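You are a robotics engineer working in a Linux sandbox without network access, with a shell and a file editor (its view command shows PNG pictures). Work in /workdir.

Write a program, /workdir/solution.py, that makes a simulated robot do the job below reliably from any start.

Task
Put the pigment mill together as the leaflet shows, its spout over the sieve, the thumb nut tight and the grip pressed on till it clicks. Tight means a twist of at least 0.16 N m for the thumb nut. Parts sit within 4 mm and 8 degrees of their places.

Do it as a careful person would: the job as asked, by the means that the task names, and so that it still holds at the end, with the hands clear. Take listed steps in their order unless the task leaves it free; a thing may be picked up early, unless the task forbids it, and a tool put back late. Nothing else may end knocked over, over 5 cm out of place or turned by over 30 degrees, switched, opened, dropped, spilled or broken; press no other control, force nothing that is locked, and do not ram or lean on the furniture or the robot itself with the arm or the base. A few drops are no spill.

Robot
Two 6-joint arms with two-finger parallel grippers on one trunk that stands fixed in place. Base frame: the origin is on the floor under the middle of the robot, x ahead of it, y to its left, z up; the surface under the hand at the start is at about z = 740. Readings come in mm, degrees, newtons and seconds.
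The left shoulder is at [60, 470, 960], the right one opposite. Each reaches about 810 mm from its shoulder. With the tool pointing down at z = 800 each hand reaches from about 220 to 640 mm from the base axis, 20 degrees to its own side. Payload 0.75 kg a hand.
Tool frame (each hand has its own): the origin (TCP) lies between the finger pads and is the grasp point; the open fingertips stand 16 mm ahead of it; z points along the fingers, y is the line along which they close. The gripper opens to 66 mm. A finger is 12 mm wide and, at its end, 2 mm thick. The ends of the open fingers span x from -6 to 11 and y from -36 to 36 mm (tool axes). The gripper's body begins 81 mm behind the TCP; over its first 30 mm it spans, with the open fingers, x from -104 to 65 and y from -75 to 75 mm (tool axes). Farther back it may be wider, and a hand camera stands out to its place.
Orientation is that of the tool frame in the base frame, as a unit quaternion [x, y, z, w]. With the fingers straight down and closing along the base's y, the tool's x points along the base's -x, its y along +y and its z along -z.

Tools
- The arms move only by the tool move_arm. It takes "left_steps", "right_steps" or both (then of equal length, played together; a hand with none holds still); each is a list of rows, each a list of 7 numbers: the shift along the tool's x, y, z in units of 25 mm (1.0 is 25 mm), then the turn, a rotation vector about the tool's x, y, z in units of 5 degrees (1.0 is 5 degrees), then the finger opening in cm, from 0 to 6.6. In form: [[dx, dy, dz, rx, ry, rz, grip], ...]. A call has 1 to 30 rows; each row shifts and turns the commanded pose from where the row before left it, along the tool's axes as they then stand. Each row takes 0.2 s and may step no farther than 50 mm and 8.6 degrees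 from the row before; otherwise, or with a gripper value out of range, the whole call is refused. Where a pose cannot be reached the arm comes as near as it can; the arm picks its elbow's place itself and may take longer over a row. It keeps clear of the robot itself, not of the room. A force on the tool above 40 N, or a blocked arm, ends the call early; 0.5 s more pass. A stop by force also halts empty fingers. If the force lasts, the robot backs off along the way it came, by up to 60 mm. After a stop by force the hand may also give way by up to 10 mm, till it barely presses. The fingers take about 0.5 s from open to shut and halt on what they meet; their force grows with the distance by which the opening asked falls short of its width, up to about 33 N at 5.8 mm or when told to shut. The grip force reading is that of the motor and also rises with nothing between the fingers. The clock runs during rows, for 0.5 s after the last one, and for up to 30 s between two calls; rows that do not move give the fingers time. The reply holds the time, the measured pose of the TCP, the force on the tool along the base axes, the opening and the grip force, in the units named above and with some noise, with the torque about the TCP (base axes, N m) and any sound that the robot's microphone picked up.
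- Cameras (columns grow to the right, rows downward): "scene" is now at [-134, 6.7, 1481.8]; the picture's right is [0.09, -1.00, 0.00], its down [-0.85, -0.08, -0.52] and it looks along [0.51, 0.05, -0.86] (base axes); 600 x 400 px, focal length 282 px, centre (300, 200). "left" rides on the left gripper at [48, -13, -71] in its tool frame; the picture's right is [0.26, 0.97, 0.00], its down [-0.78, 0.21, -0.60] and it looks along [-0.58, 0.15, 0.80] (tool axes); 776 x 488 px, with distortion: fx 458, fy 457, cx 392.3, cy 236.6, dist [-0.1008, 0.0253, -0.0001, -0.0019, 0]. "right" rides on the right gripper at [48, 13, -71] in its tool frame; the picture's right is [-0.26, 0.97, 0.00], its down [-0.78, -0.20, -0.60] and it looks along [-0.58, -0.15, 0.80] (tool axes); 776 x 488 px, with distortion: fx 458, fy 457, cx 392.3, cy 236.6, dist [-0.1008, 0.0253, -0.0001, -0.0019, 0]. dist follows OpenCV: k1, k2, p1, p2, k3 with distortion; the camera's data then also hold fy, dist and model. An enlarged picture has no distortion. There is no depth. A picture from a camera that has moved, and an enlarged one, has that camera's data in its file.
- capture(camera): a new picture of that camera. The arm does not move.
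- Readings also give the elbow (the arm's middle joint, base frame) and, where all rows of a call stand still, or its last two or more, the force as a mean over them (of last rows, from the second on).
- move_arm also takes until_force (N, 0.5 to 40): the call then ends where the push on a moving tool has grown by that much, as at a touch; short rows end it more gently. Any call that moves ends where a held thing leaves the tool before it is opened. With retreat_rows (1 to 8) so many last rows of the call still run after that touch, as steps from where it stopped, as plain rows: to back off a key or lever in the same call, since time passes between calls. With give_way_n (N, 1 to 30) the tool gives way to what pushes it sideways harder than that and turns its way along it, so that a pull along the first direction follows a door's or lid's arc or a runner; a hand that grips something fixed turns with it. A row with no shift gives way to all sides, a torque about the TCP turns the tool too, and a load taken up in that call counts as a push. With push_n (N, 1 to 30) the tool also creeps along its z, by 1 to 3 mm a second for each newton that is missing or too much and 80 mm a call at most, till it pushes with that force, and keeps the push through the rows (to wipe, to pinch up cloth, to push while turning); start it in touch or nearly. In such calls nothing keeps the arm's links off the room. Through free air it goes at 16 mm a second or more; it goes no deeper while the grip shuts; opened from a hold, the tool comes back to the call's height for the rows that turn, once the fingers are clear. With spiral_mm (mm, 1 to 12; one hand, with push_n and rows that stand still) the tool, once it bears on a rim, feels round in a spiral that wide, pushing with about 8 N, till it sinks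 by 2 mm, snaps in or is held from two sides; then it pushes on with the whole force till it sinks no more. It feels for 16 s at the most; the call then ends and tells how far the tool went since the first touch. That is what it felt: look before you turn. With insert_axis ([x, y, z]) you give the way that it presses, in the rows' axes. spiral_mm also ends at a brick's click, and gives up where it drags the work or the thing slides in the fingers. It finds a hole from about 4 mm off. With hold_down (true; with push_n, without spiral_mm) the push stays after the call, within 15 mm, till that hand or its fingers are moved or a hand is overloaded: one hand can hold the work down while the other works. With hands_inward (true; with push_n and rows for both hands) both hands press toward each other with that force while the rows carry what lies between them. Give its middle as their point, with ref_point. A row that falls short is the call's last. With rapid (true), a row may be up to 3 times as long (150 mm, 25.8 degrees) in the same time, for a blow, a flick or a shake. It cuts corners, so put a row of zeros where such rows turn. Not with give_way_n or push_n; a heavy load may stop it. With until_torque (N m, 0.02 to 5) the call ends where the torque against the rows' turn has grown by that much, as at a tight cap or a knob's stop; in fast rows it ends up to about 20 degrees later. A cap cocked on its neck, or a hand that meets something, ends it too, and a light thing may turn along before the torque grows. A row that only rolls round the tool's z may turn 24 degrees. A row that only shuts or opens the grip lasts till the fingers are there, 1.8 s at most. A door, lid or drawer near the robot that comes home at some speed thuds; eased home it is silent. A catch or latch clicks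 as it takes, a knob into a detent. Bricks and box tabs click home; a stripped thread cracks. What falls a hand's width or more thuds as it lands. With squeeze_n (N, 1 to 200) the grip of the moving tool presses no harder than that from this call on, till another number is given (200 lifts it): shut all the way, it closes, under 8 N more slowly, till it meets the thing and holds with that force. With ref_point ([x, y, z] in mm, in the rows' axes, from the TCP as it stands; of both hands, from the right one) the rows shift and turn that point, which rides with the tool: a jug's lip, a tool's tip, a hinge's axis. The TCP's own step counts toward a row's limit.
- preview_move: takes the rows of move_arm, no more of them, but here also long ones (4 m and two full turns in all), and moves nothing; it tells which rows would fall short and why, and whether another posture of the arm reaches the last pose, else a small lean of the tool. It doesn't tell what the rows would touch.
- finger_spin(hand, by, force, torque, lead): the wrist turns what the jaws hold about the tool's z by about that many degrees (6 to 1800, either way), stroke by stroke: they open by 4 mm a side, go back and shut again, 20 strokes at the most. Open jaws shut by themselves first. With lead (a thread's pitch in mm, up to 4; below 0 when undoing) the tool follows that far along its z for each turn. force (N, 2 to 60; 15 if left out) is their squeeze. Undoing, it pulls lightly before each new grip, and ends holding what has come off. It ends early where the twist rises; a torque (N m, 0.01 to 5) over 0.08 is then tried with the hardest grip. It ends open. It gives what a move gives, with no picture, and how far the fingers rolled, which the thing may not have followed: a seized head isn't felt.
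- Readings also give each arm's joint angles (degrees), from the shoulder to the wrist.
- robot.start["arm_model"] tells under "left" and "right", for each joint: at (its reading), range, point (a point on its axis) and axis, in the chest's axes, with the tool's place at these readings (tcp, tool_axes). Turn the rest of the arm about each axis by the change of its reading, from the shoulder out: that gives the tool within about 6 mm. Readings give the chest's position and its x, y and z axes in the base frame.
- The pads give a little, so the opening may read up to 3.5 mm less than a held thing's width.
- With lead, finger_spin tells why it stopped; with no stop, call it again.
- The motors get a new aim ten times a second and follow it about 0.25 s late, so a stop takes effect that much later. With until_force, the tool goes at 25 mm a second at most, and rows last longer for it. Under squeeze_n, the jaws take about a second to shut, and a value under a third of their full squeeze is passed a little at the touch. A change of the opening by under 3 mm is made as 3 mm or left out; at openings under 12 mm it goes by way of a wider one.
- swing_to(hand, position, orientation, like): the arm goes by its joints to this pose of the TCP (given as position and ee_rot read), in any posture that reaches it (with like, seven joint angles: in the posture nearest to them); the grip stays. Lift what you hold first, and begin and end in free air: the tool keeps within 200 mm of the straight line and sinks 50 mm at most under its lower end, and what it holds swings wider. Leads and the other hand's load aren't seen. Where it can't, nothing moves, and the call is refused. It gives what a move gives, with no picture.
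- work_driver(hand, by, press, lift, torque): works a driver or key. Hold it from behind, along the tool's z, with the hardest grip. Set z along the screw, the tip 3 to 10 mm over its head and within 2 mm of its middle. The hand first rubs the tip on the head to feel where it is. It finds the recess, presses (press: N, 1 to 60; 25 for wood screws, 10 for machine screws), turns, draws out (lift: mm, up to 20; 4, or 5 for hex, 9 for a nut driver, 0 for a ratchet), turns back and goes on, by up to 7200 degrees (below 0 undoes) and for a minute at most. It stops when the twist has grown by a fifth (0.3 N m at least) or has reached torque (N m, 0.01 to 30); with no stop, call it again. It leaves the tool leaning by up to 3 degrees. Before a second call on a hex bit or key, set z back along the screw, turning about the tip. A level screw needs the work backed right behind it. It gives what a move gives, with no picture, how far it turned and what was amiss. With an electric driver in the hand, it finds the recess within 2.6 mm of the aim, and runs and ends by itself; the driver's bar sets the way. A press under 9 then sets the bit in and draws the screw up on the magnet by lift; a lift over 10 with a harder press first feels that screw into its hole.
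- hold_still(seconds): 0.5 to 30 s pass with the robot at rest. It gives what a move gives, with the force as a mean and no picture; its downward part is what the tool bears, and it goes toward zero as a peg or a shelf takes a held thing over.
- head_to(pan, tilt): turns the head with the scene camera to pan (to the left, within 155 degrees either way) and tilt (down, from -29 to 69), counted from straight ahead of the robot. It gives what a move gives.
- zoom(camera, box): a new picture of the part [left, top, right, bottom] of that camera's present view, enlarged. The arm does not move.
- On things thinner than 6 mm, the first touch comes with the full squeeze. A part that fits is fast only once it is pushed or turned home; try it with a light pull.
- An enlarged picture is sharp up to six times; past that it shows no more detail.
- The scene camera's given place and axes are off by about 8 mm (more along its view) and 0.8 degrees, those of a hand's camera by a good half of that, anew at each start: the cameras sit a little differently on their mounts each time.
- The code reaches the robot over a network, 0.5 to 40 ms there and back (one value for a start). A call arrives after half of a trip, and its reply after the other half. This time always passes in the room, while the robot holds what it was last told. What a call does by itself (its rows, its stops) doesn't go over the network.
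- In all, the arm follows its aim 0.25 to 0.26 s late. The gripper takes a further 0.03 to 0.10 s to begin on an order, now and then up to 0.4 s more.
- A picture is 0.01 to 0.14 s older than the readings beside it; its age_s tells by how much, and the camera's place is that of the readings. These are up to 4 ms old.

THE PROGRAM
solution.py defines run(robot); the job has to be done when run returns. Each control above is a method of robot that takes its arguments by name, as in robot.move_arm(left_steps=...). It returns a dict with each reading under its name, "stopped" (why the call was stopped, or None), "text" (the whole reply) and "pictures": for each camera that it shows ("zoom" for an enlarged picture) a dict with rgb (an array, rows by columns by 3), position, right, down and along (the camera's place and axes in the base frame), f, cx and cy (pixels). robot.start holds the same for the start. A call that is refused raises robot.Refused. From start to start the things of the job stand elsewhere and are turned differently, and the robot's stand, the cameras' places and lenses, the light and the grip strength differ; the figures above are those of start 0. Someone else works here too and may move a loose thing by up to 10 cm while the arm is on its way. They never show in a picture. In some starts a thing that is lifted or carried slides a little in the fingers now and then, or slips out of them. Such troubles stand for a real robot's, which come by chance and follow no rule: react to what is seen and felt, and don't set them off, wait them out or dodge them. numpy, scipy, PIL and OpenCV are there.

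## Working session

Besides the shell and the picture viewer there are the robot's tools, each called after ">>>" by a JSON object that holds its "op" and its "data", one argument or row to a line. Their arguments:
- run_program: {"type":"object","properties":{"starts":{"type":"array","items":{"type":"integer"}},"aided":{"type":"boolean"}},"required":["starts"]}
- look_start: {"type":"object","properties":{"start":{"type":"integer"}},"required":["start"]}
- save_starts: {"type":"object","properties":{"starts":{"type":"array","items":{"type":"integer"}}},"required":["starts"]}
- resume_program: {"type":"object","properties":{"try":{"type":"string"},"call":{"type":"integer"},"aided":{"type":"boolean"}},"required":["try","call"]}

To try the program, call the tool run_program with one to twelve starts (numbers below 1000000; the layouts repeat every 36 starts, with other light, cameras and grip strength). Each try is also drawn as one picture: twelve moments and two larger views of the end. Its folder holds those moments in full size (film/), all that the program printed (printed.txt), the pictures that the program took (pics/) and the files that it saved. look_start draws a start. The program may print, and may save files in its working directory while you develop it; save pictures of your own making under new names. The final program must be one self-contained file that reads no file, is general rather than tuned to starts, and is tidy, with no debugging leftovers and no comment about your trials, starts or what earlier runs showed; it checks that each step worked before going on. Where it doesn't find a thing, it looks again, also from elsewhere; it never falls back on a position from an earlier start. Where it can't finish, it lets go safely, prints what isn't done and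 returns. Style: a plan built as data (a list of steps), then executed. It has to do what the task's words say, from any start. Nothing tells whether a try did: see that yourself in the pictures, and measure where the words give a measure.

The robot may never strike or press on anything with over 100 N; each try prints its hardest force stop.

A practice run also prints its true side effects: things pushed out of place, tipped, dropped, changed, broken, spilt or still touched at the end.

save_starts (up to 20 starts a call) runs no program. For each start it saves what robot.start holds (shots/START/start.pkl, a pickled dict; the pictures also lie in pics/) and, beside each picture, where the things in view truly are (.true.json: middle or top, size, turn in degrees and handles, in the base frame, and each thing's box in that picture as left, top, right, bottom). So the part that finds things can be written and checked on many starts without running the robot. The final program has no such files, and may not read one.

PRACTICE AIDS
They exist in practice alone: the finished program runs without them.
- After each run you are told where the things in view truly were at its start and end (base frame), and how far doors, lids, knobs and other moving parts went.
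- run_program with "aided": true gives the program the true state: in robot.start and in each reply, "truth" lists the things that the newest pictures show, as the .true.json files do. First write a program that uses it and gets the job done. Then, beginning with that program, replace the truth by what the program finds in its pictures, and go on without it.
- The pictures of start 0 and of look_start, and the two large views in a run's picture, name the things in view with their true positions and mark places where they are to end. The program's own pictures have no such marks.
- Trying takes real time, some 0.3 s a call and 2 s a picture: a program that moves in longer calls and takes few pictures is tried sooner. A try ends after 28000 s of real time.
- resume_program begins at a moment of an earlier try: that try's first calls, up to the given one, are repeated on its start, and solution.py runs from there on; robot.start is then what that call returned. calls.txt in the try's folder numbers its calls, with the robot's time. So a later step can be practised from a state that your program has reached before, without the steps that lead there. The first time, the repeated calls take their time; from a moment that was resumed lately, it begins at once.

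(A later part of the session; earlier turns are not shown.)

```bash
cd /workdir && cat src/f_find.py
```

```text
# ----------------------------------------------------------------------------
# Finding the stand and the parts
# ----------------------------------------------------------------------------


SURROUNDS = 135.0


class Search:
    """Looks for loose parts in one view: for patches that stand out from the wood, then for the parts' edges there."""

    CELL = 2.5

    def __init__(self, bench, view):
        self.bench, self.view, self.eye = bench, view, view.frame.world[:3, 3]
        lines = (np.arange(low - SURROUNDS, high + SURROUNDS, self.CELL) for low, high in zip(BOARD.min(0), BOARD.max(0)))
        grid = np.insert(np.stack(np.meshgrid(*lines), -1), 2, 8, -1)
        self.points = apply(bench.board.world, grid)
        pixels = view.pixels(self.points)
        self.tones, self.seen = view.sample(view.tones, pixels), view.inside(pixels)
        beyond = (np.abs(grid[..., :2] - BOARD.mean(0)) - np.ptp(BOARD, axis=0) / 2).max(-1)
        grain = median_filter(self.tones[:, ::4], size=(1, 31, 1)).repeat(4, 1)[:, :grid.shape[1]]
        oddness = (((self.tones - grain) / (0.2, 0.04, 0.06)) ** 2).sum(-1)
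        self.oddness = oddness / (1 + oddness)
        self.odds = self.seen * self.odds_at(self.points)
        near = self.seen & (beyond < 40)
        bare = (self.tones - (ground(grid) < 0)[..., None] * TABLE_TONE)[near][::7]
        bare = bare[visible_from(self.eye, self.points[near][::7], self.screens())]
        self.board_tone = np.median(bare, axis=0) if len(bare) else np.median(view.tones[::9, ::9], axis=(0, 1)) - TABLE_TONE

    def odds_at(self, points):
        """Less than one behind the board, where the leaflet shows pictures of the parts."""
        x, y, _ = np.moveaxis(apply(inv(self.bench.board.world), points), -1, 0)
        return 1 - np.interp(y, (125, 165), (0, 0.5)) * (np.abs(x - 30) < 230)

    def screens(self, part=None):
        return [thing for thing in self.bench.solids() + [self.bench.deck, self.bench.brackets] if thing not in (part, self.bench.board)]

    def likeness(self, tones, part):
        """How much more like the part than like the board or the table these tones are, from 0 to 1."""
        def like(tone, spread):
            return np.exp(-0.5 * (((tones - self.board_tone - tone) / spread) ** 2).sum(-1))

        own = like(TONES[part.name], (0.55 if part.name in SHINE else 0.38, 0.045, 0.07) + np.abs(TONES[part.name]) * (0, 0.12, 0.15))
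        return own / (own + 2 * like(0, (0.5, 0.028, 0.04)) + 2 * like(TABLE_TONE, (0.5, 0.03, 0.06)) + 0.1)

    def blobs(self, part, count):
        """The points at which a patch of the part's size stands out most, the more so if it has its colour."""
        like = self.likeness(self.tones, part) * (0.5 + self.oddness) + self.oddness * (0.7 if part.name in SHINE else 0.1)
        like = np.float32(like * self.odds)
        some = np.nonzero(like > 0.05)
        like[some] *= visible_from(self.eye, self.points[some], self.screens(part))
        size = int((max(part.girth, part.height / 2) + 4) / self.CELL)
        disc = cv2.getStructuringElement(cv2.MORPH_ELLIPSE, (2 * size + 1,) * 2)
        contrast = cv2.filter2D(cv2.GaussianBlur(like, (0, 0), 1.5), -1, disc / disc.sum()) - 0.8 * cv2.GaussianBlur(like, (0, 0), 1.8 * size)
        peaks = contrast >= cv2.dilate(contrast, disc)
        peaks &= contrast > 0.025
        return self.points[peaks][np.argsort(-contrast[peaks])[:count]]

    def postures(self, part, point, step):
        """The ways in which a part may lie at a point, each with a handicap for being unusual."""
        rolls = part.name == "grip"
        upright = [(rz(yaw), 0.05 * rolls) for yaw in range(0, max(part.symmetry, 1), step)]
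        if part.on_mill:
            tipped = [(turn(15 * hinge) @ R, 0.03) for R, _ in upright[::3] for hinge in at_height(polygon(1, 6), 0)]
            return [(R, 0.0) for R, _ in upright] + tipped
        lying = [(rz(yaw) @ rx(90), 0.04 * (not rolls)) for yaw in range(0, 360, 18)]
        postures = upright + lying + [(R @ rx(180), 0.07) for R, _ in upright]
        steepest = np.degrees(np.arcsin(min(BOARD_THICKNESS / part.girth, 0.7)))
        board = self.bench.board.world
        for axis, side in itertools.product((0, 1), (-1, 1)):
            if abs(side * apply(inv(board), point)[axis] - (side * BOARD[:, axis]).max()) < max(part.radius, part.height) + 15:
                hinge = np.cross(UP, board[:3, axis] * side) * steepest
                postures += [(turn(hinge * share) @ R, 0.01) for R, _ in (lying if rolls else upright) for share in (0.5, 0.85)]
        return postures

    def leanings(self, part):
        """The ways in which a part may lean on something else."""
        sides, tilts = (6, (20, 45)) if part.symmetry == 360 else (10, (15, 32, 50, 68))
        turned = [rz(yaw) @ rx(flip) for yaw in range(0, max(part.symmetry, 1), 30) for flip in (0, 180)[:1 + (part.symmetry < 360)]]
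        return [(turn(tilt * hinge) @ R, 0.03 + 0.05 * (R[2, 2] < 0)) for R in turned for tilt in tilts for hinge in at_height(polygon(1, sides), 0)]

    def let_rest(self, part):
        """Moves a part along the line of sight till it lies on the ground, or over its seat if it is on the mill."""
        ray = part.centre - self.eye
        if part.on_mill:
            off = (self.bench.seat(part)[:3, 3] - part.centre)[:2]
            part.T = pose(ray * (off @ ray[:2]) / (ray[:2] @ ray[:2] + 0.01 * ray @ ray)) @ part.T
            return
        moves = np.outer(np.arange(-50, 50, 0.7), ray / ray[2])
        points = apply(inv(self.bench.board.world), apply(part.T, part.shape.skin) + moves[:, None])
        part.T = pose(moves[((points[..., 2] - ground(points)).min(1) > -0.7).argmax()]) @ part.T

    def shown(self, part, points):
        """The tones at those of the points that are in view."""
        pixels = self.view.pixels(points)
        keep = self.view.inside(pixels) & visible_from(self.eye, points, self.screens(part))
        return self.view.sample(self.view.tones, pixels[:, None])[keep, 0]

    def share_in_view(self, part):
        return len(self.shown(part, apply(part.world, part.shape.skin))) / len(part.shape.skin)

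    def refine(self, part):
        """Refines a part's pose; returns how well its edges and its colour match."""
        view, things = self.view, self.screens(part) + [self.bench.board]
        coarse = view.f[0] / norm(part.centre - self.eye) * np.array([4, 2.5, 1.5])
        fit([(view, part)], {part: (3, 3, 3, 5, 5, 5)}, things, coarse.round(), most=200)
        self.let_rest(part)
        edges = fit([(view, part)], {part: (2, 2, 0.5, 2, 2, 2)}, things, (3, 2), most=200)[0][0]
        skin = apply(part.T, part.shape.skin)
        middle, rim = skin.mean(0), skin[ConvexHull(view.pixels(skin), qhull_options="QJ").vertices]
        inner, outer = self.shown(part, middle + 0.8 * (skin - middle)), self.shown(part, middle + 1.35 * (rim - middle))
        if len(inner) < 0.25 * len(skin) or not len(outer) or (part.on_mill and self.bench.height(part) < -4):
            return 0.0
        colour = self.likeness(inner, part).mean() - max(self.likeness(outer, part).mean() - 0.3, 0)
        DEV['judge'] = np.array([edges, colour, len(inner) / len(skin)])  #DEV
        return edges * min(0.4 + SHINE.get(part.name, 0) + 1.2 * colour, 1) * min(0.7 + 0.5 * len(inner) / len(skin), 1)

    def match_near(self, part, point, reach, postures=None):
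        """The best (score, pose) for a part whose middle is within reach mm of a point."""
        view, things, trials, results = self.view, self.screens(part), [], [(0.0, part.T)]
        pixel, pixels = view.pixels(point), reach * view.f[0] / norm(point - self.eye)
        for R, handicap in postures or self.postures(part, point, 15):
            part.T = pose(point) @ R @ pose(-part.middle)
            for score, _, offset in matches(view, part, things, pixels, step=4 if reach > 5 else 2):
                trials.append((score - handicap, handicap, pose(level_point(view, pixel + offset, point[2]) - point) @ part.T))
        for _, handicap, T in sorted(trials, key=lambda trial: -trial[0])[:5]:
            part.T = T
            self.let_rest(part)
            score = self.refine(part) * self.odds_at(part.centre) ** 0.35 - handicap
            results.append((score * 0.8 ** sum(norm(part.centre - place) < 15 for place in part.missed_at), part.T))
            DEV.setdefault('res', []).append((results[-1][0], DEV.get('judge'), part.T))  #DEV
        return max(results, key=lambda result: result[0])

    def find(self, part, wanted=False):
        """Looks for a part all over the view. One that is wanted now may have dropped onto the mill or onto something else."""
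        known, results = part.T, [(0.0, part.T, False)]
        part.on_mill = wanted
        for height in sorted({0, part.entry, part.clear}) if wanted else ():
            results.append((*self.match_near(part, apply(self.bench.seat(part), part.middle + height * UP), 14), True))
        part.on_mill = False
        points = self.blobs(part, 8)
        crowded = clearance(points[:, None], np.array([max(part.radius, part.height / 2)]), self.bench.clutter(part)) < 15
        for point, postures in [(point, None) for point in points] + [(point, self.leanings(part)) for point in points[crowded][:3 * wanted]]:
            if max(result[0] for result in results) < 0.7:
                results.append((*self.match_near(part, point, 6 + 0.7 * part.radius, postures), False))
        score, T, part.on_mill = max(results, key=lambda result: result[0])
        if score > 0.4:
            point = apply(T, part.middle)
            postures = self.postures(part, point, 5) + [(turn(8 * hinge) @ pose(R=T[:3, :3]), 0.03) for hinge in at_height(polygon(1, 6), 0)]
            score, T = max((score, T), self.match_near(part, point, 4, postures), key=lambda result: result[0])
        part.found = score > 0.5
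        part.T = T if part.found else known
        DEV['score'] = score  #DEV
        log('find', part.name, round(score, 2), part.centre, lean(part.T).round(), 'mill' * part.on_mill)  #DEV

    def confirm(self, part):
        """Whether a part still lies about where it was, or is hidden there."""
        known = part.T
        if self.share_in_view(part) < 0.6:
            return True
        score, moved = self.refine(part), gap(known @ pose(part.middle), part.T @ pose(part.middle))
        log('confirm', part.name, round(score, 2), moved) if score < 0.6 or norm(moved[:3]) > 4 else None  #DEV
        if score < 0.55 or (norm(moved[:3]) < 4 and norm(moved[3:]) < 15):
            part.T = known
        return score >= 0.55


class Lookout:
    """Uses the head's camera to find the stand and the loose parts."""

    TILE = np.array([99, 66])

    def __init__(self, bench):
        self.bench, self.link, self.eye, self.wide = bench, bench.link, None, None

    def turn_head(self, pan, tilt):
        self.link.call("head_to", pan=float(pan), tilt=float(tilt))
        picture = self.link.picture("scene")
        self.eye = Frame(camera_pose(picture))
        self.wide = View(picture, self.eye)

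    def enlarged(self, points):
        """A view of these points, pieced together from enlarged pictures."""
        pixels = self.wide.pixels(points)
        counts = np.minimum(np.ceil(np.ptp(pixels, axis=0) / self.TILE), self.wide.size // self.TILE).astype(int)
        corner = np.clip(np.round((pixels.min(0) + pixels.max(0) - counts * self.TILE) / 2), 0, self.wide.size - counts * self.TILE)
        tiles = [[self.link.picture("scene", np.r_[corner + self.TILE * (i, j), corner + self.TILE * (i + 1, j + 1)])
                  for i in range(counts[0])] for j in range(counts[1])]
        picture = {**tiles[0][0], "rgb": np.vstack([np.hstack([tile["rgb"] for tile in row]) for row in tiles])}
        return View(picture, self.eye)

    def close_up(self, target):
        return self.enlarged(target + np.array([(-1, -1, 0), (1, 1, 0)]))

    def work_area(self):
        edge = BOARD + np.sign(BOARD) * SURROUNDS
        return apply(self.bench.board.world, np.vstack([at_height(edge, -BOARD_THICKNESS), at_height(edge, 30), (0, 0, 200)]))

    def guess_stand(self, view, yaws):
        """The likeliest poses of the board with the stand on it."""
        board, stand = self.bench.board, self.bench.stand
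        height, guesses = TABLE_HEIGHT + BOARD_THICKNESS, []
        for x, y, yaw in itertools.product((400, 500, 600, 700), range(-300, 301, 100), yaws):
            board.T = stand.T = shift(x, y, height) @ rz(yaw)
            origin = view.pixels(stand.T[:3, 3])
            reach = norm(view.pixels(stand.T[:3, 3] + (0, 65, 0)) - origin)
            scores = sum(share * slide(view, *outline(view, body, (), 3, 120)[1:], reach, 2)
                         for body, share in ((stand, 0.4), (self.bench.brackets, 0.4), (board, 0.2)))
            score, offset = best_shifts(scores, 2, 1)[0]
            guesses.append((score, pose(level_point(view, origin + offset, height)) @ rz(yaw)))
        return [T for _, T in sorted(guesses, key=lambda guess: -guess[0])[:3]]

    def fit_stand(self, view, reaches, depths=(0,)):
        """Corrects the head camera's pose by the stand and the board; returns how well they match."""
        bench, start, results = self.bench, self.eye.T, []
        bodies = [bench.stand, bench.brackets, bench.board]
        for depth in depths:
            self.eye.T = pose(depth * unit(bench.stand.T[:3, 3] - start[:3, 3])) @ start
            scores = fit([(view, body) for body in bodies], {self.eye: (15, 2.5)}, bodies, reaches, most=250)
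            results.append((np.mean([score for score, _ in scores]), self.eye.T))
        score, self.eye.T = max(results, key=lambda result: result[0])
        log('fit_stand', np.array([r[0] for r in results]))  #DEV
        return score

    def find_stand(self):
        bench = self.bench
        for pan, tilt, spread in ((0, 50, 10), (0, 44, 40), (15, 50, 40), (-15, 50, 40)):
            self.turn_head(pan, tilt)
            told = self.eye.T
            corners = self.wide.pixels(box(300, 750, -550, 550, 750, 850))
            view = View(self.link.picture("scene", np.clip(np.r_[corners.min(0), corners.max(0)], 0, np.tile(self.wide.size, 2))), self.eye)
            for T in self.guess_stand(view, -90 + np.arange(-spread, spread + 1, 5)):
                bench.board.T, bench.stand.T, self.eye.T = T, T, told
                self.fit_stand(view, (8, 6, 4, 3, 2), depths=range(-45, 46, 15))
                close = self.enlarged(self.work_area())
                score = self.fit_stand(close, (10, 8, 6, 4, 2, 2), depths=(-8, 0, 8))
                dev_draw('stand', close, [bench.stand, bench.brackets, bench.board], (), (score,))  #DEV
                if score > 0.55:
                    self.anchor(told)
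                    bench.fixtures += [bench.board, bench.brackets, bench.stand, Frame(np.eye(4), bench.board, keep_out_shape())]
                    return
        raise Trouble("the stand was not found")

    def anchor(self, told):
        """Moves the camera and the stand together, level, to agree with the line that the camera is said to look along."""
        step = gap(self.eye.T, told)
        step[:3] -= 0.9 * told[:3, 2] * step[2] / told[2, 2]
        move = nudge(self.eye.T, step * (1, 1, 0, 0, 0, 0.5)) @ inv(self.eye.T)
        for frame in (self.eye, self.bench.board, self.bench.stand):
            frame.T = move @ frame.T
        log('stand', self.bench.stand.T[:3, 3], heading(self.bench.stand.T[:3, 0]), 'eye', gap(told, self.eye.T))  #DEV

    def find_parts(self, wanted=None):
        """Looks again for each loose part that is not where it was. The wanted one may have dropped onto the mill."""
        search = Search(self.bench, self.enlarged(self.work_area()))
        for body, others in ((self.bench.board, [self.bench.brackets]), (self.bench.stand, [])):
            before = body.T  #DEV
            fit([(search.view, thing) for thing in [body] + others], {body: (1.5, 1.5, 0.01, 0.01, 0.01, 0.5)}, search.screens(), (6, 4, 2, 2))
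            log('slid', gap(before, body.T)) if norm(gap(before, body.T)) > 0.3 else None  #DEV
        loose = sorted((part for part in self.bench.parts.values() if not part.seated), key=lambda part: -part.radius)
        for part in loose:
            part.found = part.found and search.confirm(part)
        for part in loose:
            if not part.found:
                search.find(part, part is wanted)
        dev_draw('parts', search.view, [part for part in loose if part.found], ())  #DEV
```

```bash
cd /workdir && cat src/g_job.py
```

```text
# ----------------------------------------------------------------------------
# The work
# ----------------------------------------------------------------------------

FIRST_STROKE = 40.0
TWIST = 0.27
GRIP_PUSHES = (6, 9, 12, 15)
TURNING = ("runner stone", "crank")


class Fitter:
    def __init__(self, robot):
        self.link = Link(robot)
        self.bench = Bench(self.link)
        self.lookout = Lookout(self.bench)
        self.arms, self.parts = self.link.arms, self.bench.parts
        self.handy, self.clicks_before = None, 0

    # Getting ready

    def survey(self):
        for arm in self.arms:
            arm.take_stock()
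            self.bench.park(arm)
        self.lookout.find_stand()
        self.lookout.find_parts()

    def find_camera(self, arm):
        """Finds where the hand's camera sits from the fingers' outlines."""
        pairs = []
        for opening in (WIDE_OPEN, 40, 16):
            arm.grip(opening, rest=3)
            view = arm.look()
            fingers = [Frame(finger.T, arm.tool, finger.shape) for finger in arm.fingers]
            if not pairs:
                outlines = [outline(view, finger, fingers)[1:] for finger in fingers]
                _, offset = best_shifts(slide(view, *map(np.concatenate, zip(*outlines)), 60, 4), 4, 1)[0]
                middle = view.pixels(arm.tool.T[:3, 3])
                arm.camera.T[:3, 3] += (view.ray(middle) - view.ray(middle + offset)) @ arm.tool.T[:3, :3] * 90
            pairs += [(view, finger) for finger in fingers]
        fit(pairs, {arm.camera: (4, 0.3)}, reaches=(30, 20, 12, 8))
        scores = fit(pairs, {arm.camera: (2, 0.2)}, reaches=(4, 2, 2))
        log(arm.name, 'camera', arm.camera.T[:3, 3], np.array(scores)[:, 0])  #DEV
        arm.grip(WIDE_OPEN)
        return np.median([score for score, _ in scores]) > 0.6

    def sight_stand(self, arm):
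        """Calibrates an arm by one more picture of the stand."""
        bench, view, things = self.bench, arm.look(), self.bench.solids()
        bodies, expected, results = [bench.stand, bench.brackets], arm.tool.T, []
        for _, middle, offset in matches(view, bench.stand, things, 40 if len(arm.sightings) > 1 else 110, count=3):
            arm.tool.T = expected
            swing_camera(view, arm.tool, middle, offset)
            fit([(view, body) for body in bodies], {arm.tool: (10, 3)}, things, (16, 12, 8, 6))
            scores = fit([(view, body) for body in bodies], {arm.tool: (5, 1.5)}, things, (4, 3, 2))
            results.append((np.average([s for s, _ in scores], weights=[n + 1 for _, n in scores]), arm.tool.T))
        score, arm.tool.T = max(results, key=lambda result: result[0], default=(0, expected))
        dev_draw('calib', view, bodies, things, (score, gap(expected, arm.tool.T)))  #DEV
        if score > 0.45:
            arm.calibrate(arm.tool.T, apply(bench.stand.world, (25, 0, 50)))
        arm.tool.T = arm.tool_at(arm.q)

    def calibrate(self, side):
        arm = self.arms[side == "right"]
        bench, target = self.bench, apply(self.bench.stand.world, (25, 0, 50))
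        postures, _ = bench.viewpoints(arm, target, (240, 300, 370), (-30, -15, 0, 15, 30), 40, bench.other(arm).bodies())
        postures = postures[np.abs(postures[:, 5]) < 100]
        visited, camera_found = [], False
        while len(arm.sightings) < 6:
            if len(visited) >= min(12, len(postures)):
                raise Trouble(f"the {arm.name} hand does not see the stand")
            if visited:
                novelty = norm((postures[:, None] - visited) * (3, 2, 1.5, 1, 1, 0.5), axis=2).min(1)
            else:
                novelty = -norm(postures[:, 3:] - (0, 70, 0), axis=1)
            visited.append(postures[novelty.argmax()])
            bench.travel(arm, visited[-1], margin=35.0)
            camera_found = camera_found or self.find_camera(arm)
            if camera_found:
                self.sight_stand(arm)
        bench.park(arm)

    def set_ready(self):
        """Moves each part that lies badly to a free place on the board."""
        for part in self.parts.values():
            if not part.checked and part.found and self.bench.badly_placed(part):
                part.checked = True
                self.locate(part)
                self.set_aside(part)

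    # Taking a part

    def locate(self, part):
        """Looks over the loose parts with the head, and for this one with the hands if the head does not see it."""
        bench = self.bench
        bench.park_both()
        self.lookout.find_parts(part)
        places = apply(bench.board.world, at_height(list(itertools.product((-270, -50, 160, 370), (-190, 110))), 0))
        for place in sorted(places, key=lambda place: norm(place - part.centre)):
            if part.found:
                return
            options = [(strain(q) + 6 * sight[2], arm, q) for arm in self.arms
                       for q, sight in zip(*bench.viewpoints(arm, place, (300, 360), range(-30, 31, 15), 30))]
            if options:
                _, arm, q = min(options, key=lambda option: option[0])
                bench.park(bench.other(arm))
                arm.opening = WIDE_OPEN
                bench.travel(arm, q, margin=30.0)
                Search(bench, arm.look()).find(part)
        if not part.found:
            raise Trouble(f"the {part.name} is nowhere to be seen")

    def spot(self, arm, part, reach):
        """Looks for a loose part within reach mm of where it is thought to lie."""
        view, things = arm.look(), self.bench.solids()
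        expected, centre, results = part.T, part.centre, []
        pixel = view.pixels(centre)
        for _, _, offset in matches(view, part, things, reach * view.f[0] / norm(centre - view.frame.world[:3, 3]), count=3):
            part.T = pose(level_point(view, pixel + offset, centre[2]) - centre) @ expected
            fit([(view, part)], {part: (4, 4, 4 if part.on_mill else 1.5, 4, 4, 4)}, things, (16, 10, 6))
            score = fit([(view, part)], {part: (2, 2, 1, 2, 2, 2)}, things, (4, 3, 2))[0][0]
            results.append((score, part.T))
        score, part.T = max(results, key=lambda result: result[0], default=(0, expected))
        if score < 0.5:
            score, part.T = max((score, part.T), Search(self.bench, view).match_near(part, centre, reach), key=lambda result: result[0])
        dev_draw('spot ' + part.name, view, [part], things, (score, gap(expected, part.T)))  #DEV
        log('  ', dev_truth(self, part))  #DEV
        if score < 0.42:
            part.T, part.found = expected, False
            part.missed_at.append(centre)
            raise Trouble(f"the {part.name} is not where it was")

    def see_in_hand(self, arm, view=None):
        """Finds how the held part sits between the fingers."""
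        part, view, things = arm.held, view or arm.look(), self.bench.solids()
        expected, results = part.T, []
        pixel, distance = view.pixels(part.centre), norm(part.centre - view.frame.world[:3, 3])
        for offset in [(0, 0)] + [offset for _, _, offset in matches(view, part, things, 50, count=2)]:
            part.T = pose((view.ray(pixel + offset) - view.ray(pixel)) @ arm.tool.T[:3, :3] * distance) @ expected
            fit([(view, part)], {part: (3, 1, 3, 4, 7, 4)}, things, (20, 14, 9, 6))
            results.append((fit([(view, part)], {part: (1.5, 2.5)}, things, (4, 3, 2))[0][0], part.T))
        score, part.T = max(results, key=lambda result: result[0])
        dev_draw('hand ' + part.name, view, [part], things, (score, gap(expected, part.T)))  #DEV
        return score

    def pick(self, part, move):
        arm, tool, grasp, *_ = move
        log(' grasp', arm.name, 'z', tool[:3, 2], '->', (move.target @ grasp)[:3, 2], 'q', arm.joints_for(tool), arm.joints_for(move.target @ grasp), 'skew', norm(gap(tool, part.world @ grasp)[3:]).round())  #DEV
        bench, planned, approach = self.bench, part.world, inv(part.world) @ tool
        bench.park(bench.other(arm))
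        arm.opening = part.opening
        bench.reach(arm, tool @ shift(z=-BACK_OFF))
        self.spot(arm, part, 25)
        moved = gap(planned @ pose(part.hold), part.world @ pose(part.hold))
        if norm(moved[:3]) > 12 or norm(moved[3:]) > 20:
            raise Trouble(f"the {part.name} lies otherwise than planned for")
        arm.line(part.world @ approach @ shift(z=-22), step=12)
        self.spot(arm, part, 8)
        arm.settle(part.world @ approach, within=1.2, tries=2, step=6)
        arm.grip(0, rest=3)
        log('width', arm.width)  #DEV
        if not max(part.width - 5, 0.5) < arm.width < part.width + 4:
            raise Trouble(f"the fingers missed the {part.name}")
        part.taken_from = None if part.on_mill else part.world
        arm.held, part.parent, part.T = part, arm.tool, inv(grasp)
        self.lift(arm)
        if self.see_in_hand(arm) < 0.35:
            raise Trouble(f"the {part.name} is not seen in the hand")

    def lift(self, arm):
        """Lifts the held part clear. One that sticks on the mill is let go."""
        part, start, rise = arm.held, arm.tool.T, self.bench.rise(arm.held)
        if not self.bench.over_seat(part):
            return arm.line(lifted(start, rise), step=7, rest=2)
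        for height in np.linspace(0, rise, int(rise / 20) + 2)[1:]:
            arm.line(lifted(start, height), step=4, rest=2, learn=False)
            if arm.tool.T[2, 3] < start[2, 3] + height - 11:
                arm.take_stock()
                self.release(arm)
                raise Trouble(f"the {part.name} sticks on the mill")

    def release(self, arm):
        part = arm.held
        self.bench.set_loose(part)
        arm.held, part.on_mill = None, self.bench.over_seat(part)
        arm.grip(part.opening, rest=2)

    def withdraw(self, arm):
        arm.line(arm.tool.T @ shift(z=-BACK_OFF), step=10, rest=2)

    # Putting a part in its place

    def watch(self, arm, target, tools):
        """Brings the other hand to where its camera sees the target from the side."""
        watcher = self.bench.other(arm)
        working = [body for tool in tools for body in arm.bodies(arm.joints_for(tool))]
        postures, sights = self.bench.viewpoints(watcher, target, (210, 260, 330, 420), (20, 30, 40, 50), 30, working)
        if not len(postures):
            raise Trouble("no place to watch from")
        eyes = (watcher.tool_at(postures) @ watcher.camera.T)[:, :3, 3]
        own = unit(np.cross(target - (tools[0] @ arm.camera.T)[:3, 3], UP))
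        marks = target + np.vstack([at_height(polygon(14, 6), z) for z in (-12, 6)])
        screens = arm.bodies(arm.joints_for(tools[0])) + [self.bench.stand]
        hidden = np.array([1 - visible_from(eye, marks, screens).mean() for eye in eyes])
        costs = strain(postures) + 4 * hidden + 3 * (1 - np.abs(sights @ own)) + norm(eyes - target, axis=1) / 150
        log('watch', costs.min().round(2), 'hidden', hidden[costs.argmin()].round(2), 'sight', sights[costs.argmin()], 'dist', norm(eyes - target, axis=1)[costs.argmin()].round())  #DEV
        watcher.opening = WIDE_OPEN
        self.bench.travel(watcher, postures[costs.argmin()], margin=25.0)

    def measure(self, arm, part, rough=False):
        """Takes a picture with each camera to find where the part is. Returns how well it matches."""
        target = part.world[:3, 3] - 20 * UP
        views = [arm.look(), self.bench.other(arm).close_up(target, 85), self.lookout.close_up(target)]
        dev_case(self, arm, part, views, rough)  #DEV
        return self.fit_all(arm, part, views, rough)

    def fit_all(self, arm, part, views, rough):
        """Fits the part, the mill and both hands to the pictures of the working hand, the watching hand and the head."""
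        bench, watcher = self.bench, self.bench.other(arm)
        seated = [other for other in self.parts.values() if other.seated and other is not part]
        for other in seated:
            bench.set_seated(other)
        things, mill = bench.solids(), [bench.stand] + seated
        pairs = [(view, body) for body in [part] + mill for view in views]
        before = [frame.T for frame in (arm.tool, watcher.tool, part, bench.stand)]  #DEV
        if rough:
            if arm.held is part:
                self.see_in_hand(arm, views[0])
            fit([(views[1], body) for body in mill], {watcher.tool: (3, 0.5)}, things, (22, 15, 10, 6), spacing=9)
            frames, results = (arm.tool, watcher.tool, part), []
            start = [frame.T for frame in frames]
            for step in [np.zeros(3), *scan(pairs, arm.tool, things, (8, 8, 4), 2)]:
                arm.tool.T, watcher.tool.T, part.T = pose(step) @ start[0], start[1], start[2]
                scores = fit(pairs, {arm.tool: (2, 0.4), watcher.tool: (1, 0.2), part: (0.7, 1.0)}, things, (12, 7, 4), spacing=9)
                results.append((sum(score * count for score, count in scores) - 0.1 * norm(gap(start[0], arm.tool.T)[:3]) ** 2,
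                                [frame.T for frame in frames]))
                DEV.setdefault('starts', []).append((step, results[-1][0], gap(start[0], arm.tool.T)))  #DEV
            arm.tool.T, watcher.tool.T, part.T = max(results, key=lambda result: result[0])[1]
        spreads = {other: (other.play[0],) * 2 + (0.25, 0.3, 0.3, other.play[1]) for other in seated}
        spreads.update({arm.tool: (1.0, 0.2), watcher.tool: (1.5, 0.3), part: (1.0, 1.5), bench.stand: (0.3, 0.3, 0.01, 0.01, 0.01, 0.1)})
        scores = fit(pairs, spreads, things, (8, 5, 3, 2))
        for view in views: dev_draw('measure ' + part.name, view, [part] + mill, things, (np.array(scores)[:6, 0], *[gap(T, f.T) for T, f in zip(before, (arm.tool, watcher.tool, part, bench.stand))]) if view is views[0] else '')  #DEV
        for hand in self.arms:
            hand.set_trim(hand.tool.T)
        return max(scores[0][0], scores[1][0])

    def align(self, arm, height, within):
        """Brings the held part over its seat, at this height, by what both cameras see."""
        part = arm.held
        for attempt in range(4):
            believed = part.world
            if self.measure(arm, part, rough=attempt == 0) < 0.35:
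                raise Trouble(f"the {part.name} is not seen in the hand")
            goal = part.nearest(lifted(self.bench.seat(part), height))
            miss, surprise = gap(part.world, goal), gap(believed, part.world)
            log(' align', miss, 'surprise', surprise, dev_truth(self, part))  #DEV
            if norm(miss[:2]) < within and abs(miss[2]) < 3.5 and norm(miss[3:]) < 1.5:
                return
            arm.settle(goal @ inv(part.T), within, tries=2, step=5)
            if norm(surprise[:3]) < within / 2 and norm(miss[:3]) < 6:
                return

    def stir(self, arm, target, radius, turn):
        """Leads the held part round the target in a spiral, turning it to and fro, so that it finds its way in."""
        t = np.linspace(0, 1, 20)
        size = np.minimum(np.minimum(0.35 + t, 6 * (1 - t)), 1)
< truncated lines 267-287 >
...symmetry else 0)
                log('  stirred', gap(lifted(target, aim), part.world))  #DEV
            stalls = stalls + 1 if height() > start - 1.5 else 0
        return height()

    def put_down(self, arm, target):
        part = arm.held
        self.bench.reach(arm, lifted(target, LIFT) @ inv(part.T))
        self.see_in_hand(arm)
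        arm.settle(lifted(part.nearest(target), 7) @ inv(part.T), within=1.5, tries=2)
        arm.line(lifted(part.nearest(target), -3) @ inv(part.T), step=3, rest=0, learn=False)
        self.release(arm)
        part.T = part.nearest(pose((*part.T[:2, 3], target[2, 3]), target[:3, :3]))
        self.withdraw(arm)

    def hover(self, arm, seat, turn):
        """Brings the held part over its seat, and the other hand to where it can watch."""
        part = arm.held
        tools = [lifted(seat, rise) @ inv(part.T) for rise in (part.entry, part.clear + 25, 0)]
        self.bench.reach(arm, lifted(seat, part.clear + 18) @ inv(part.T))
        last = seat @ rz(turn) @ inv(part.T)
        self.watch(arm, lifted(seat, part.entry)[:3, 3], tools + [last, last @ shift(z=-BACK_OFF)])
        if part.clear > part.entry:
            self.align(arm, part.clear + 10, 2.5)
            arm.line(lifted(part.nearest(self.bench.seat(part)), part.entry + 7) @ inv(part.T), step=7)

    def thread_on(self, arm, floor=0.0):
        """Lowers the held part onto its seat, or to this height above it."""
        part = arm.held
        for radius in (1.5, 2, 2.5, 2.5):
            self.align(arm, part.entry + 5, 1.2)
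            height = self.lower(arm, floor, radius)
            self.measure(arm, part, rough=True)
            log('height', height, self.bench.offset(part))  #DEV
            if self.bench.offset(part)[0] < 3:
                return
            arm.line(lifted(arm.tool.T, part.entry + 5 - height), step=4, rest=2, learn=False)
        raise Trouble(f"the {part.name} does not go on")

    def square_up(self, arm):
        """Turns the held part about the spindle till it is square with the stand."""
        part = arm.held
        for _ in range(3):
            yaw = twist(inv(part.world) @ part.nearest(self.bench.stand.world @ part.seat))
            log('square', yaw)  #DEV
            if abs(yaw) < 0.8:
                return
            arm.line(part.world @ rz(yaw) @ inv(part.T), step=2, learn=False)
            self.measure(arm, part)

    def set_aside(self, part):
        """Puts a part in a free place on the board, if a hand can take it. Returns whether one could."""
        move = self.bench.next_move(part, aside=True)
        if move is not None:
            self.pick(part, move)
            self.put_down(move.arm, move.target)
        return move is not None

    def make_room(self, part):
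        """Helps with a part that no hand can take: moves another out of its way, or pushes it into the open."""
        bench = self.bench
        if not any(self.set_aside(other) for other in bench.hindrances(part)):
            arm, tool, push = bench.best_shove(part)
            log('shove', arm.name, tool[:3, 3], tool[:3, 2], push)  #DEV
            bench.park(bench.other(arm))
            arm.opening = 0
            bench.reach(arm, lifted(tool, LIFT))
            arm.settle(tool, within=1.5, tries=2, step=6)
            arm.line(pose(push) @ tool, step=5, learn=False)
            arm.line(lifted(pose(push - 4 * unit(push)) @ tool, LIFT), step=7, rest=2)
            part.T = pose(push - 9 * unit(push)) @ part.T
        self.locate(part)

    def bring(self, part, turn=0.0):
        """Takes a part, by way of the board if need be, and holds it over its seat. Returns the arm that holds it."""
        for _ in range(6):
            move = self.bench.next_move(part, turn)
            if move is None:
                self.make_room(part)
                continue
            self.pick(part, move)
            if move.last:
                self.hover(move.arm, move.target, turn)
                return move.arm
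            self.put_down(move.arm, move.target)
        raise Trouble(f"the {part.name} could not be brought into a good grip")

    def leave(self, arm):
        """Lets go of the held part and checks that it sits in its place."""
        part = arm.held
        self.release(arm)
        self.withdraw(arm)
        part.T = lifted(part.T, max(-self.bench.height(part), 0))
        part.found = self.measure(arm, part, rough=True) > 0.35
        log('SEATED', part.name, gap(part.nearest(self.bench.stand.world @ part.seat), part.world), dev_truth(self, part))  #DEV
        if not self.sits(part):
            raise Trouble(f"the {part.name} does not sit in its place")
        self.bench.set_seated(part)

    def sits(self, part):
        distance, angle = self.bench.offset(part)
        return part.found and distance < 3 and angle < 4.5

    def place(self, name):
        part = self.parts[name]
        self.locate(part)
        if self.sits(part):
            return self.bench.set_seated(part)
        arm = self.bring(part)
        self.thread_on(arm)
        if part.name in TURNING:
            self.square_up(arm)
        self.leave(arm)

    # The thumb nut

    def arc(self, part, tool, angle, step):
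        """The tool poses, at most step degrees apart, of a turn about the part's seat."""
        seat = self.bench.seat(part)
        return np.array([seat @ rz(a) @ inv(seat) @ tool for a in np.linspace(0, angle, int(abs(angle) / step) + 2)])

    def start_thread(self, part):
        """Sets the nut on the spindle's tip and gives it a first turn."""
        arm = self.bring(part, turn=-FIRST_STROKE)
        for attempt in range(5):
            self.align(arm, part.entry + 5, 1.0)
            pressed = lifted(part.nearest(self.bench.seat(part)), THREAD_START - 3.5)
            arm.line(pressed @ inv(part.T), step=4, rest=0, learn=False)
            self.stir(arm, pressed, 1.5 + 0.3 * attempt, 0)
            self.measure(arm, part, rough=True)
            miss = gap(part.nearest(lifted(self.bench.seat(part), THREAD_START)), part.world)
            log('thread', miss, dev_truth(self, part))  #DEV
            if norm(miss[:2]) < 1.6 and miss[2] < 0.8 and norm(miss[3:]) < 4:
                break
            arm.line(lifted(arm.tool.T, 7), step=4, rest=2, learn=False)
        else:
            raise Trouble(f"the {part.name} does not find the thread")
        tools = self.arc(part, lifted(part.world, -2) @ inv(part.T), -FIRST_STROKE, 5)
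        arm.follow(arm.joints_for(tools[1:]), learn=False)
        self.release(arm)
        self.withdraw(arm)
        part.found = self.measure(arm, part, rough=True) > 0.35
        if not self.on_thread(part):
            raise Trouble(f"the {part.name} has not caught the thread")
        self.handy = arm

    def on_thread(self, part):
        return part.found and self.bench.over_seat(part) and self.bench.height(part) < THREAD_START + 1.2 and lean(part.world) < 5

    def screw_on(self, name):
        part = self.parts[name]
        self.locate(part)
        if not self.on_thread(part):
            self.start_thread(part)
        self.screw_tight(part)

    def screw_tight(self, part):
        """Turns the nut down stroke by stroke till the twist stops the hand twice in a row."""
        bench = self.bench
        arm, grasp, angle = bench.best_stroke(part, self.handy)
        log('strokes', arm.name, angle, grasp[:3, 2])  #DEV
        height, stops, idle, unseen = bench.height(part), 0, 0, np.inf

        def first_pose():
            return lifted(bench.seat(part), height) @ grasp

        bench.park(bench.other(arm))
        arm.opening = part.opening
        bench.reach(arm, first_pose() @ shift(z=-BACK_OFF))
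        self.watch(arm, part.centre, [*self.arc(part, first_pose(), -angle, 20), first_pose() @ shift(z=-BACK_OFF)])
        self.measure(arm, part, rough=True)
        arm.line(first_pose(), step=6)
        for _ in range(int(1.5 * THREAD_START / PITCH * 360 / angle) + 6):
            travel = PITCH * angle / 360
            if unseen > 400 or height < travel + 0.6:
                part.T = part.nearest(lifted(bench.seat(part), height))
                if self.measure(arm, part) < 0.35:
                    raise Trouble(f"the {part.name} is not seen on the spindle")
                height, unseen = bench.height(part), 0
                log('nut at', height, dev_truth(self, part))  #DEV
                idle += height < 0.45
                if height < 0.8 and (stops >= 2 or idle > 2 + 150 / angle):
                    self.withdraw(arm)
                    return bench.set_seated(part)
                if stops >= 4:
                    raise Trouble(f"the {part.name} binds before it is down")
                arm.settle(first_pose(), within=1.5, tries=1)
            tools = self.arc(part, first_pose(), -angle, 3 if height < travel + 0.4 else 7.9)
            arm.grip(0)
            if abs(arm.width - part.width) > 3.5:
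                raise Trouble(f"the fingers missed the {part.name}")
            stopped = arm.follow(arm.joints_for(tools[1:]), learn=False, until_torque=TWIST)["stopped"]
            log(' stroke', DEV['last'][arm.name + '_ft_torque'], gap(tools[-1], arm.tool.T))  #DEV
            arm.grip(part.opening)
            turned = min(np.linspace(0, angle, len(tools))[np.argmin([norm(gap(T, arm.tool.T)[3:]) for T in tools])], angle)
            if stopped:
                arm.take_stock()
            stops, unseen = (stops + 1, np.inf) if stopped else (0, unseen + angle)
            height = max(height - PITCH * turned / 360, 0)
            arm.follow(arm.joints_for(self.arc(part, first_pose(), -turned, 7.9)[-2::-1]))
        raise Trouble(f"the {part.name} does not get tight")

    # The grip

    def clicked(self):
        return self.link.clicks > self.clicks_before

    def press(self, arm, forces):
        """Presses straight down, harder and harder, till the click is heard or the fingers slide."""
        start, q = arm.tool.T, arm.q
        for arm.push in forces:
            arm.follow([q], rest=2, learn=False)
            log('push', arm.push, DEV['last'][arm.name + '_force'], gap(start, arm.tool.T), self.clicked())  #DEV
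            if self.clicked() or norm(gap(start, arm.tool.T)[:3]) > 4.5:
                break
        for arm.push in np.linspace(arm.push, 0, 4)[1:]:
            arm.follow([q], learn=False)

    def press_top(self, part):
        """Presses on the part's top with shut fingers, which bear more than their grip does."""
        bench = self.bench
        arm, touch = bench.best_press(part)
        bench.park(bench.other(arm))
        arm.opening = 0
        bench.reach(arm, lifted(part.world, LIFT) @ touch)
        self.watch(arm, part.centre, [lifted(part.world, rise) @ touch for rise in (0, LIFT)])
        part.found = self.measure(arm, part, rough=True) > 0.35
        if not self.sits(part):
            raise Trouble(f"the {part.name} is not on its pin")
        arm.settle(lifted(part.world, 5) @ touch, within=1.0, step=5)
        arm.line(lifted(part.world, -2) @ touch, step=3, learn=False)
        self.press(arm, range(8, 37, 4))
        arm.line(lifted(part.world, LIFT) @ touch, step=6, rest=2)

    def press_on(self, name):
        part = self.parts[name]
        if not part.seated:
            self.locate(part)
        if not self.sits(part):
            self.bench.set_loose(part)
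            arm = self.bring(part)
            self.clicks_before = self.link.clicks
            self.thread_on(arm, floor=1.5)
            self.press(arm, GRIP_PUSHES)
            self.leave(arm)
        if not self.clicked():
            self.press_top(part)
        if not self.clicked():
            raise Trouble(f"the {part.name} has not clicked")

    # Ending a step, well or badly

    def stand_clear(self):
        self.bench.park_both()

    def free_hands(self):
        """Takes both hands away from the work; a part that is still held is put down on the board."""
        bench = self.bench
        for arm in sorted(self.arms, key=lambda arm: arm.held is not None):
            arm.take_stock()
            part = arm.held
            if part is not None and arm.width > 0.2 * part.width:
                self.see_in_hand(arm)
                self.lift(arm)
                self.put_down(arm, bench.resting_place(arm))
            else:
                if part is not None:
                    self.release(arm)
                    part.found = False
                elif arm.opening == 0:
                    arm.grip(min(arm.width + 20, WIDE_OPEN), rest=2)
                if clearance(*arm.feelers(arm.q, arm.width), bench.obstacles(), cap=15.0)[0] < 15:
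                    self.withdraw(arm)
            bench.park(arm)


def attempt(action, *arguments):
    """Runs an action; returns what went wrong, if anything."""
    try:
        action(*arguments)
    except (Trouble, ArithmeticError, LookupError, ValueError, RuntimeError, cv2.error) as trouble:
        log('TROUBLE', action.__name__, arguments, trouble, '' if isinstance(trouble, Trouble) else traceback.format_exc())  #DEV
        return str(trouble) or type(trouble).__name__
    return None


PLAN = [
    ("find the stand and the parts", Fitter.survey),
    ("calibrate the left arm", Fitter.calibrate, "left"),
    ("calibrate the right arm", Fitter.calibrate, "right"),
    ("move parts that lie badly", Fitter.set_ready),
    ("put the cup into the ring", Fitter.place, "cup"),
    ("put the sieve on the cup", Fitter.place, "sieve"),
    ("put the pan on the post, its spout over the sieve", Fitter.place, "pan"),
    ("put the bed stone on the post", Fitter.place, "bed stone"),
    ("put the runner stone on the bed stone", Fitter.place, "runner stone"),
    ("put the crank on the runner stone", Fitter.place, "crank"),
    ("put the collar on the crank", Fitter.place, "collar"),
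    ("screw the thumb nut tight", Fitter.screw_on, "thumb nut"),
    ("press the grip on till it clicks", Fitter.press_on, "grip"),
    ("take the hands away", Fitter.stand_clear),
]
TRIES = 9


def carry_out(fitter, words, action, *arguments):
    """Does one step of the plan, freeing the hands and beginning anew when it goes wrong. Returns whether it is done."""
    for _ in range(TRIES):
        trouble = attempt(action, fitter, *arguments)
        if trouble is None:
            return True
        print(f"Could not {words}: {trouble}.")
        if all(attempt(fitter.free_hands) for _ in range(3)):
            break
        checkpoint(fitter, f'trouble{DEV["calls"]}')  #DEV
    return False


def execute(fitter, plan):
    for number, step in enumerate(plan):
        if not carry_out(fitter, *step):
            print("Not done: " + "; ".join(words for words, *_ in plan[number:]) + ".")
            return
        checkpoint(fitter, f'{len(PLAN) - len(plan) + number + 1}')  #DEV
    print("The mill is put together.")


def run(robot):
    execute(Fitter(robot), PLAN)
```

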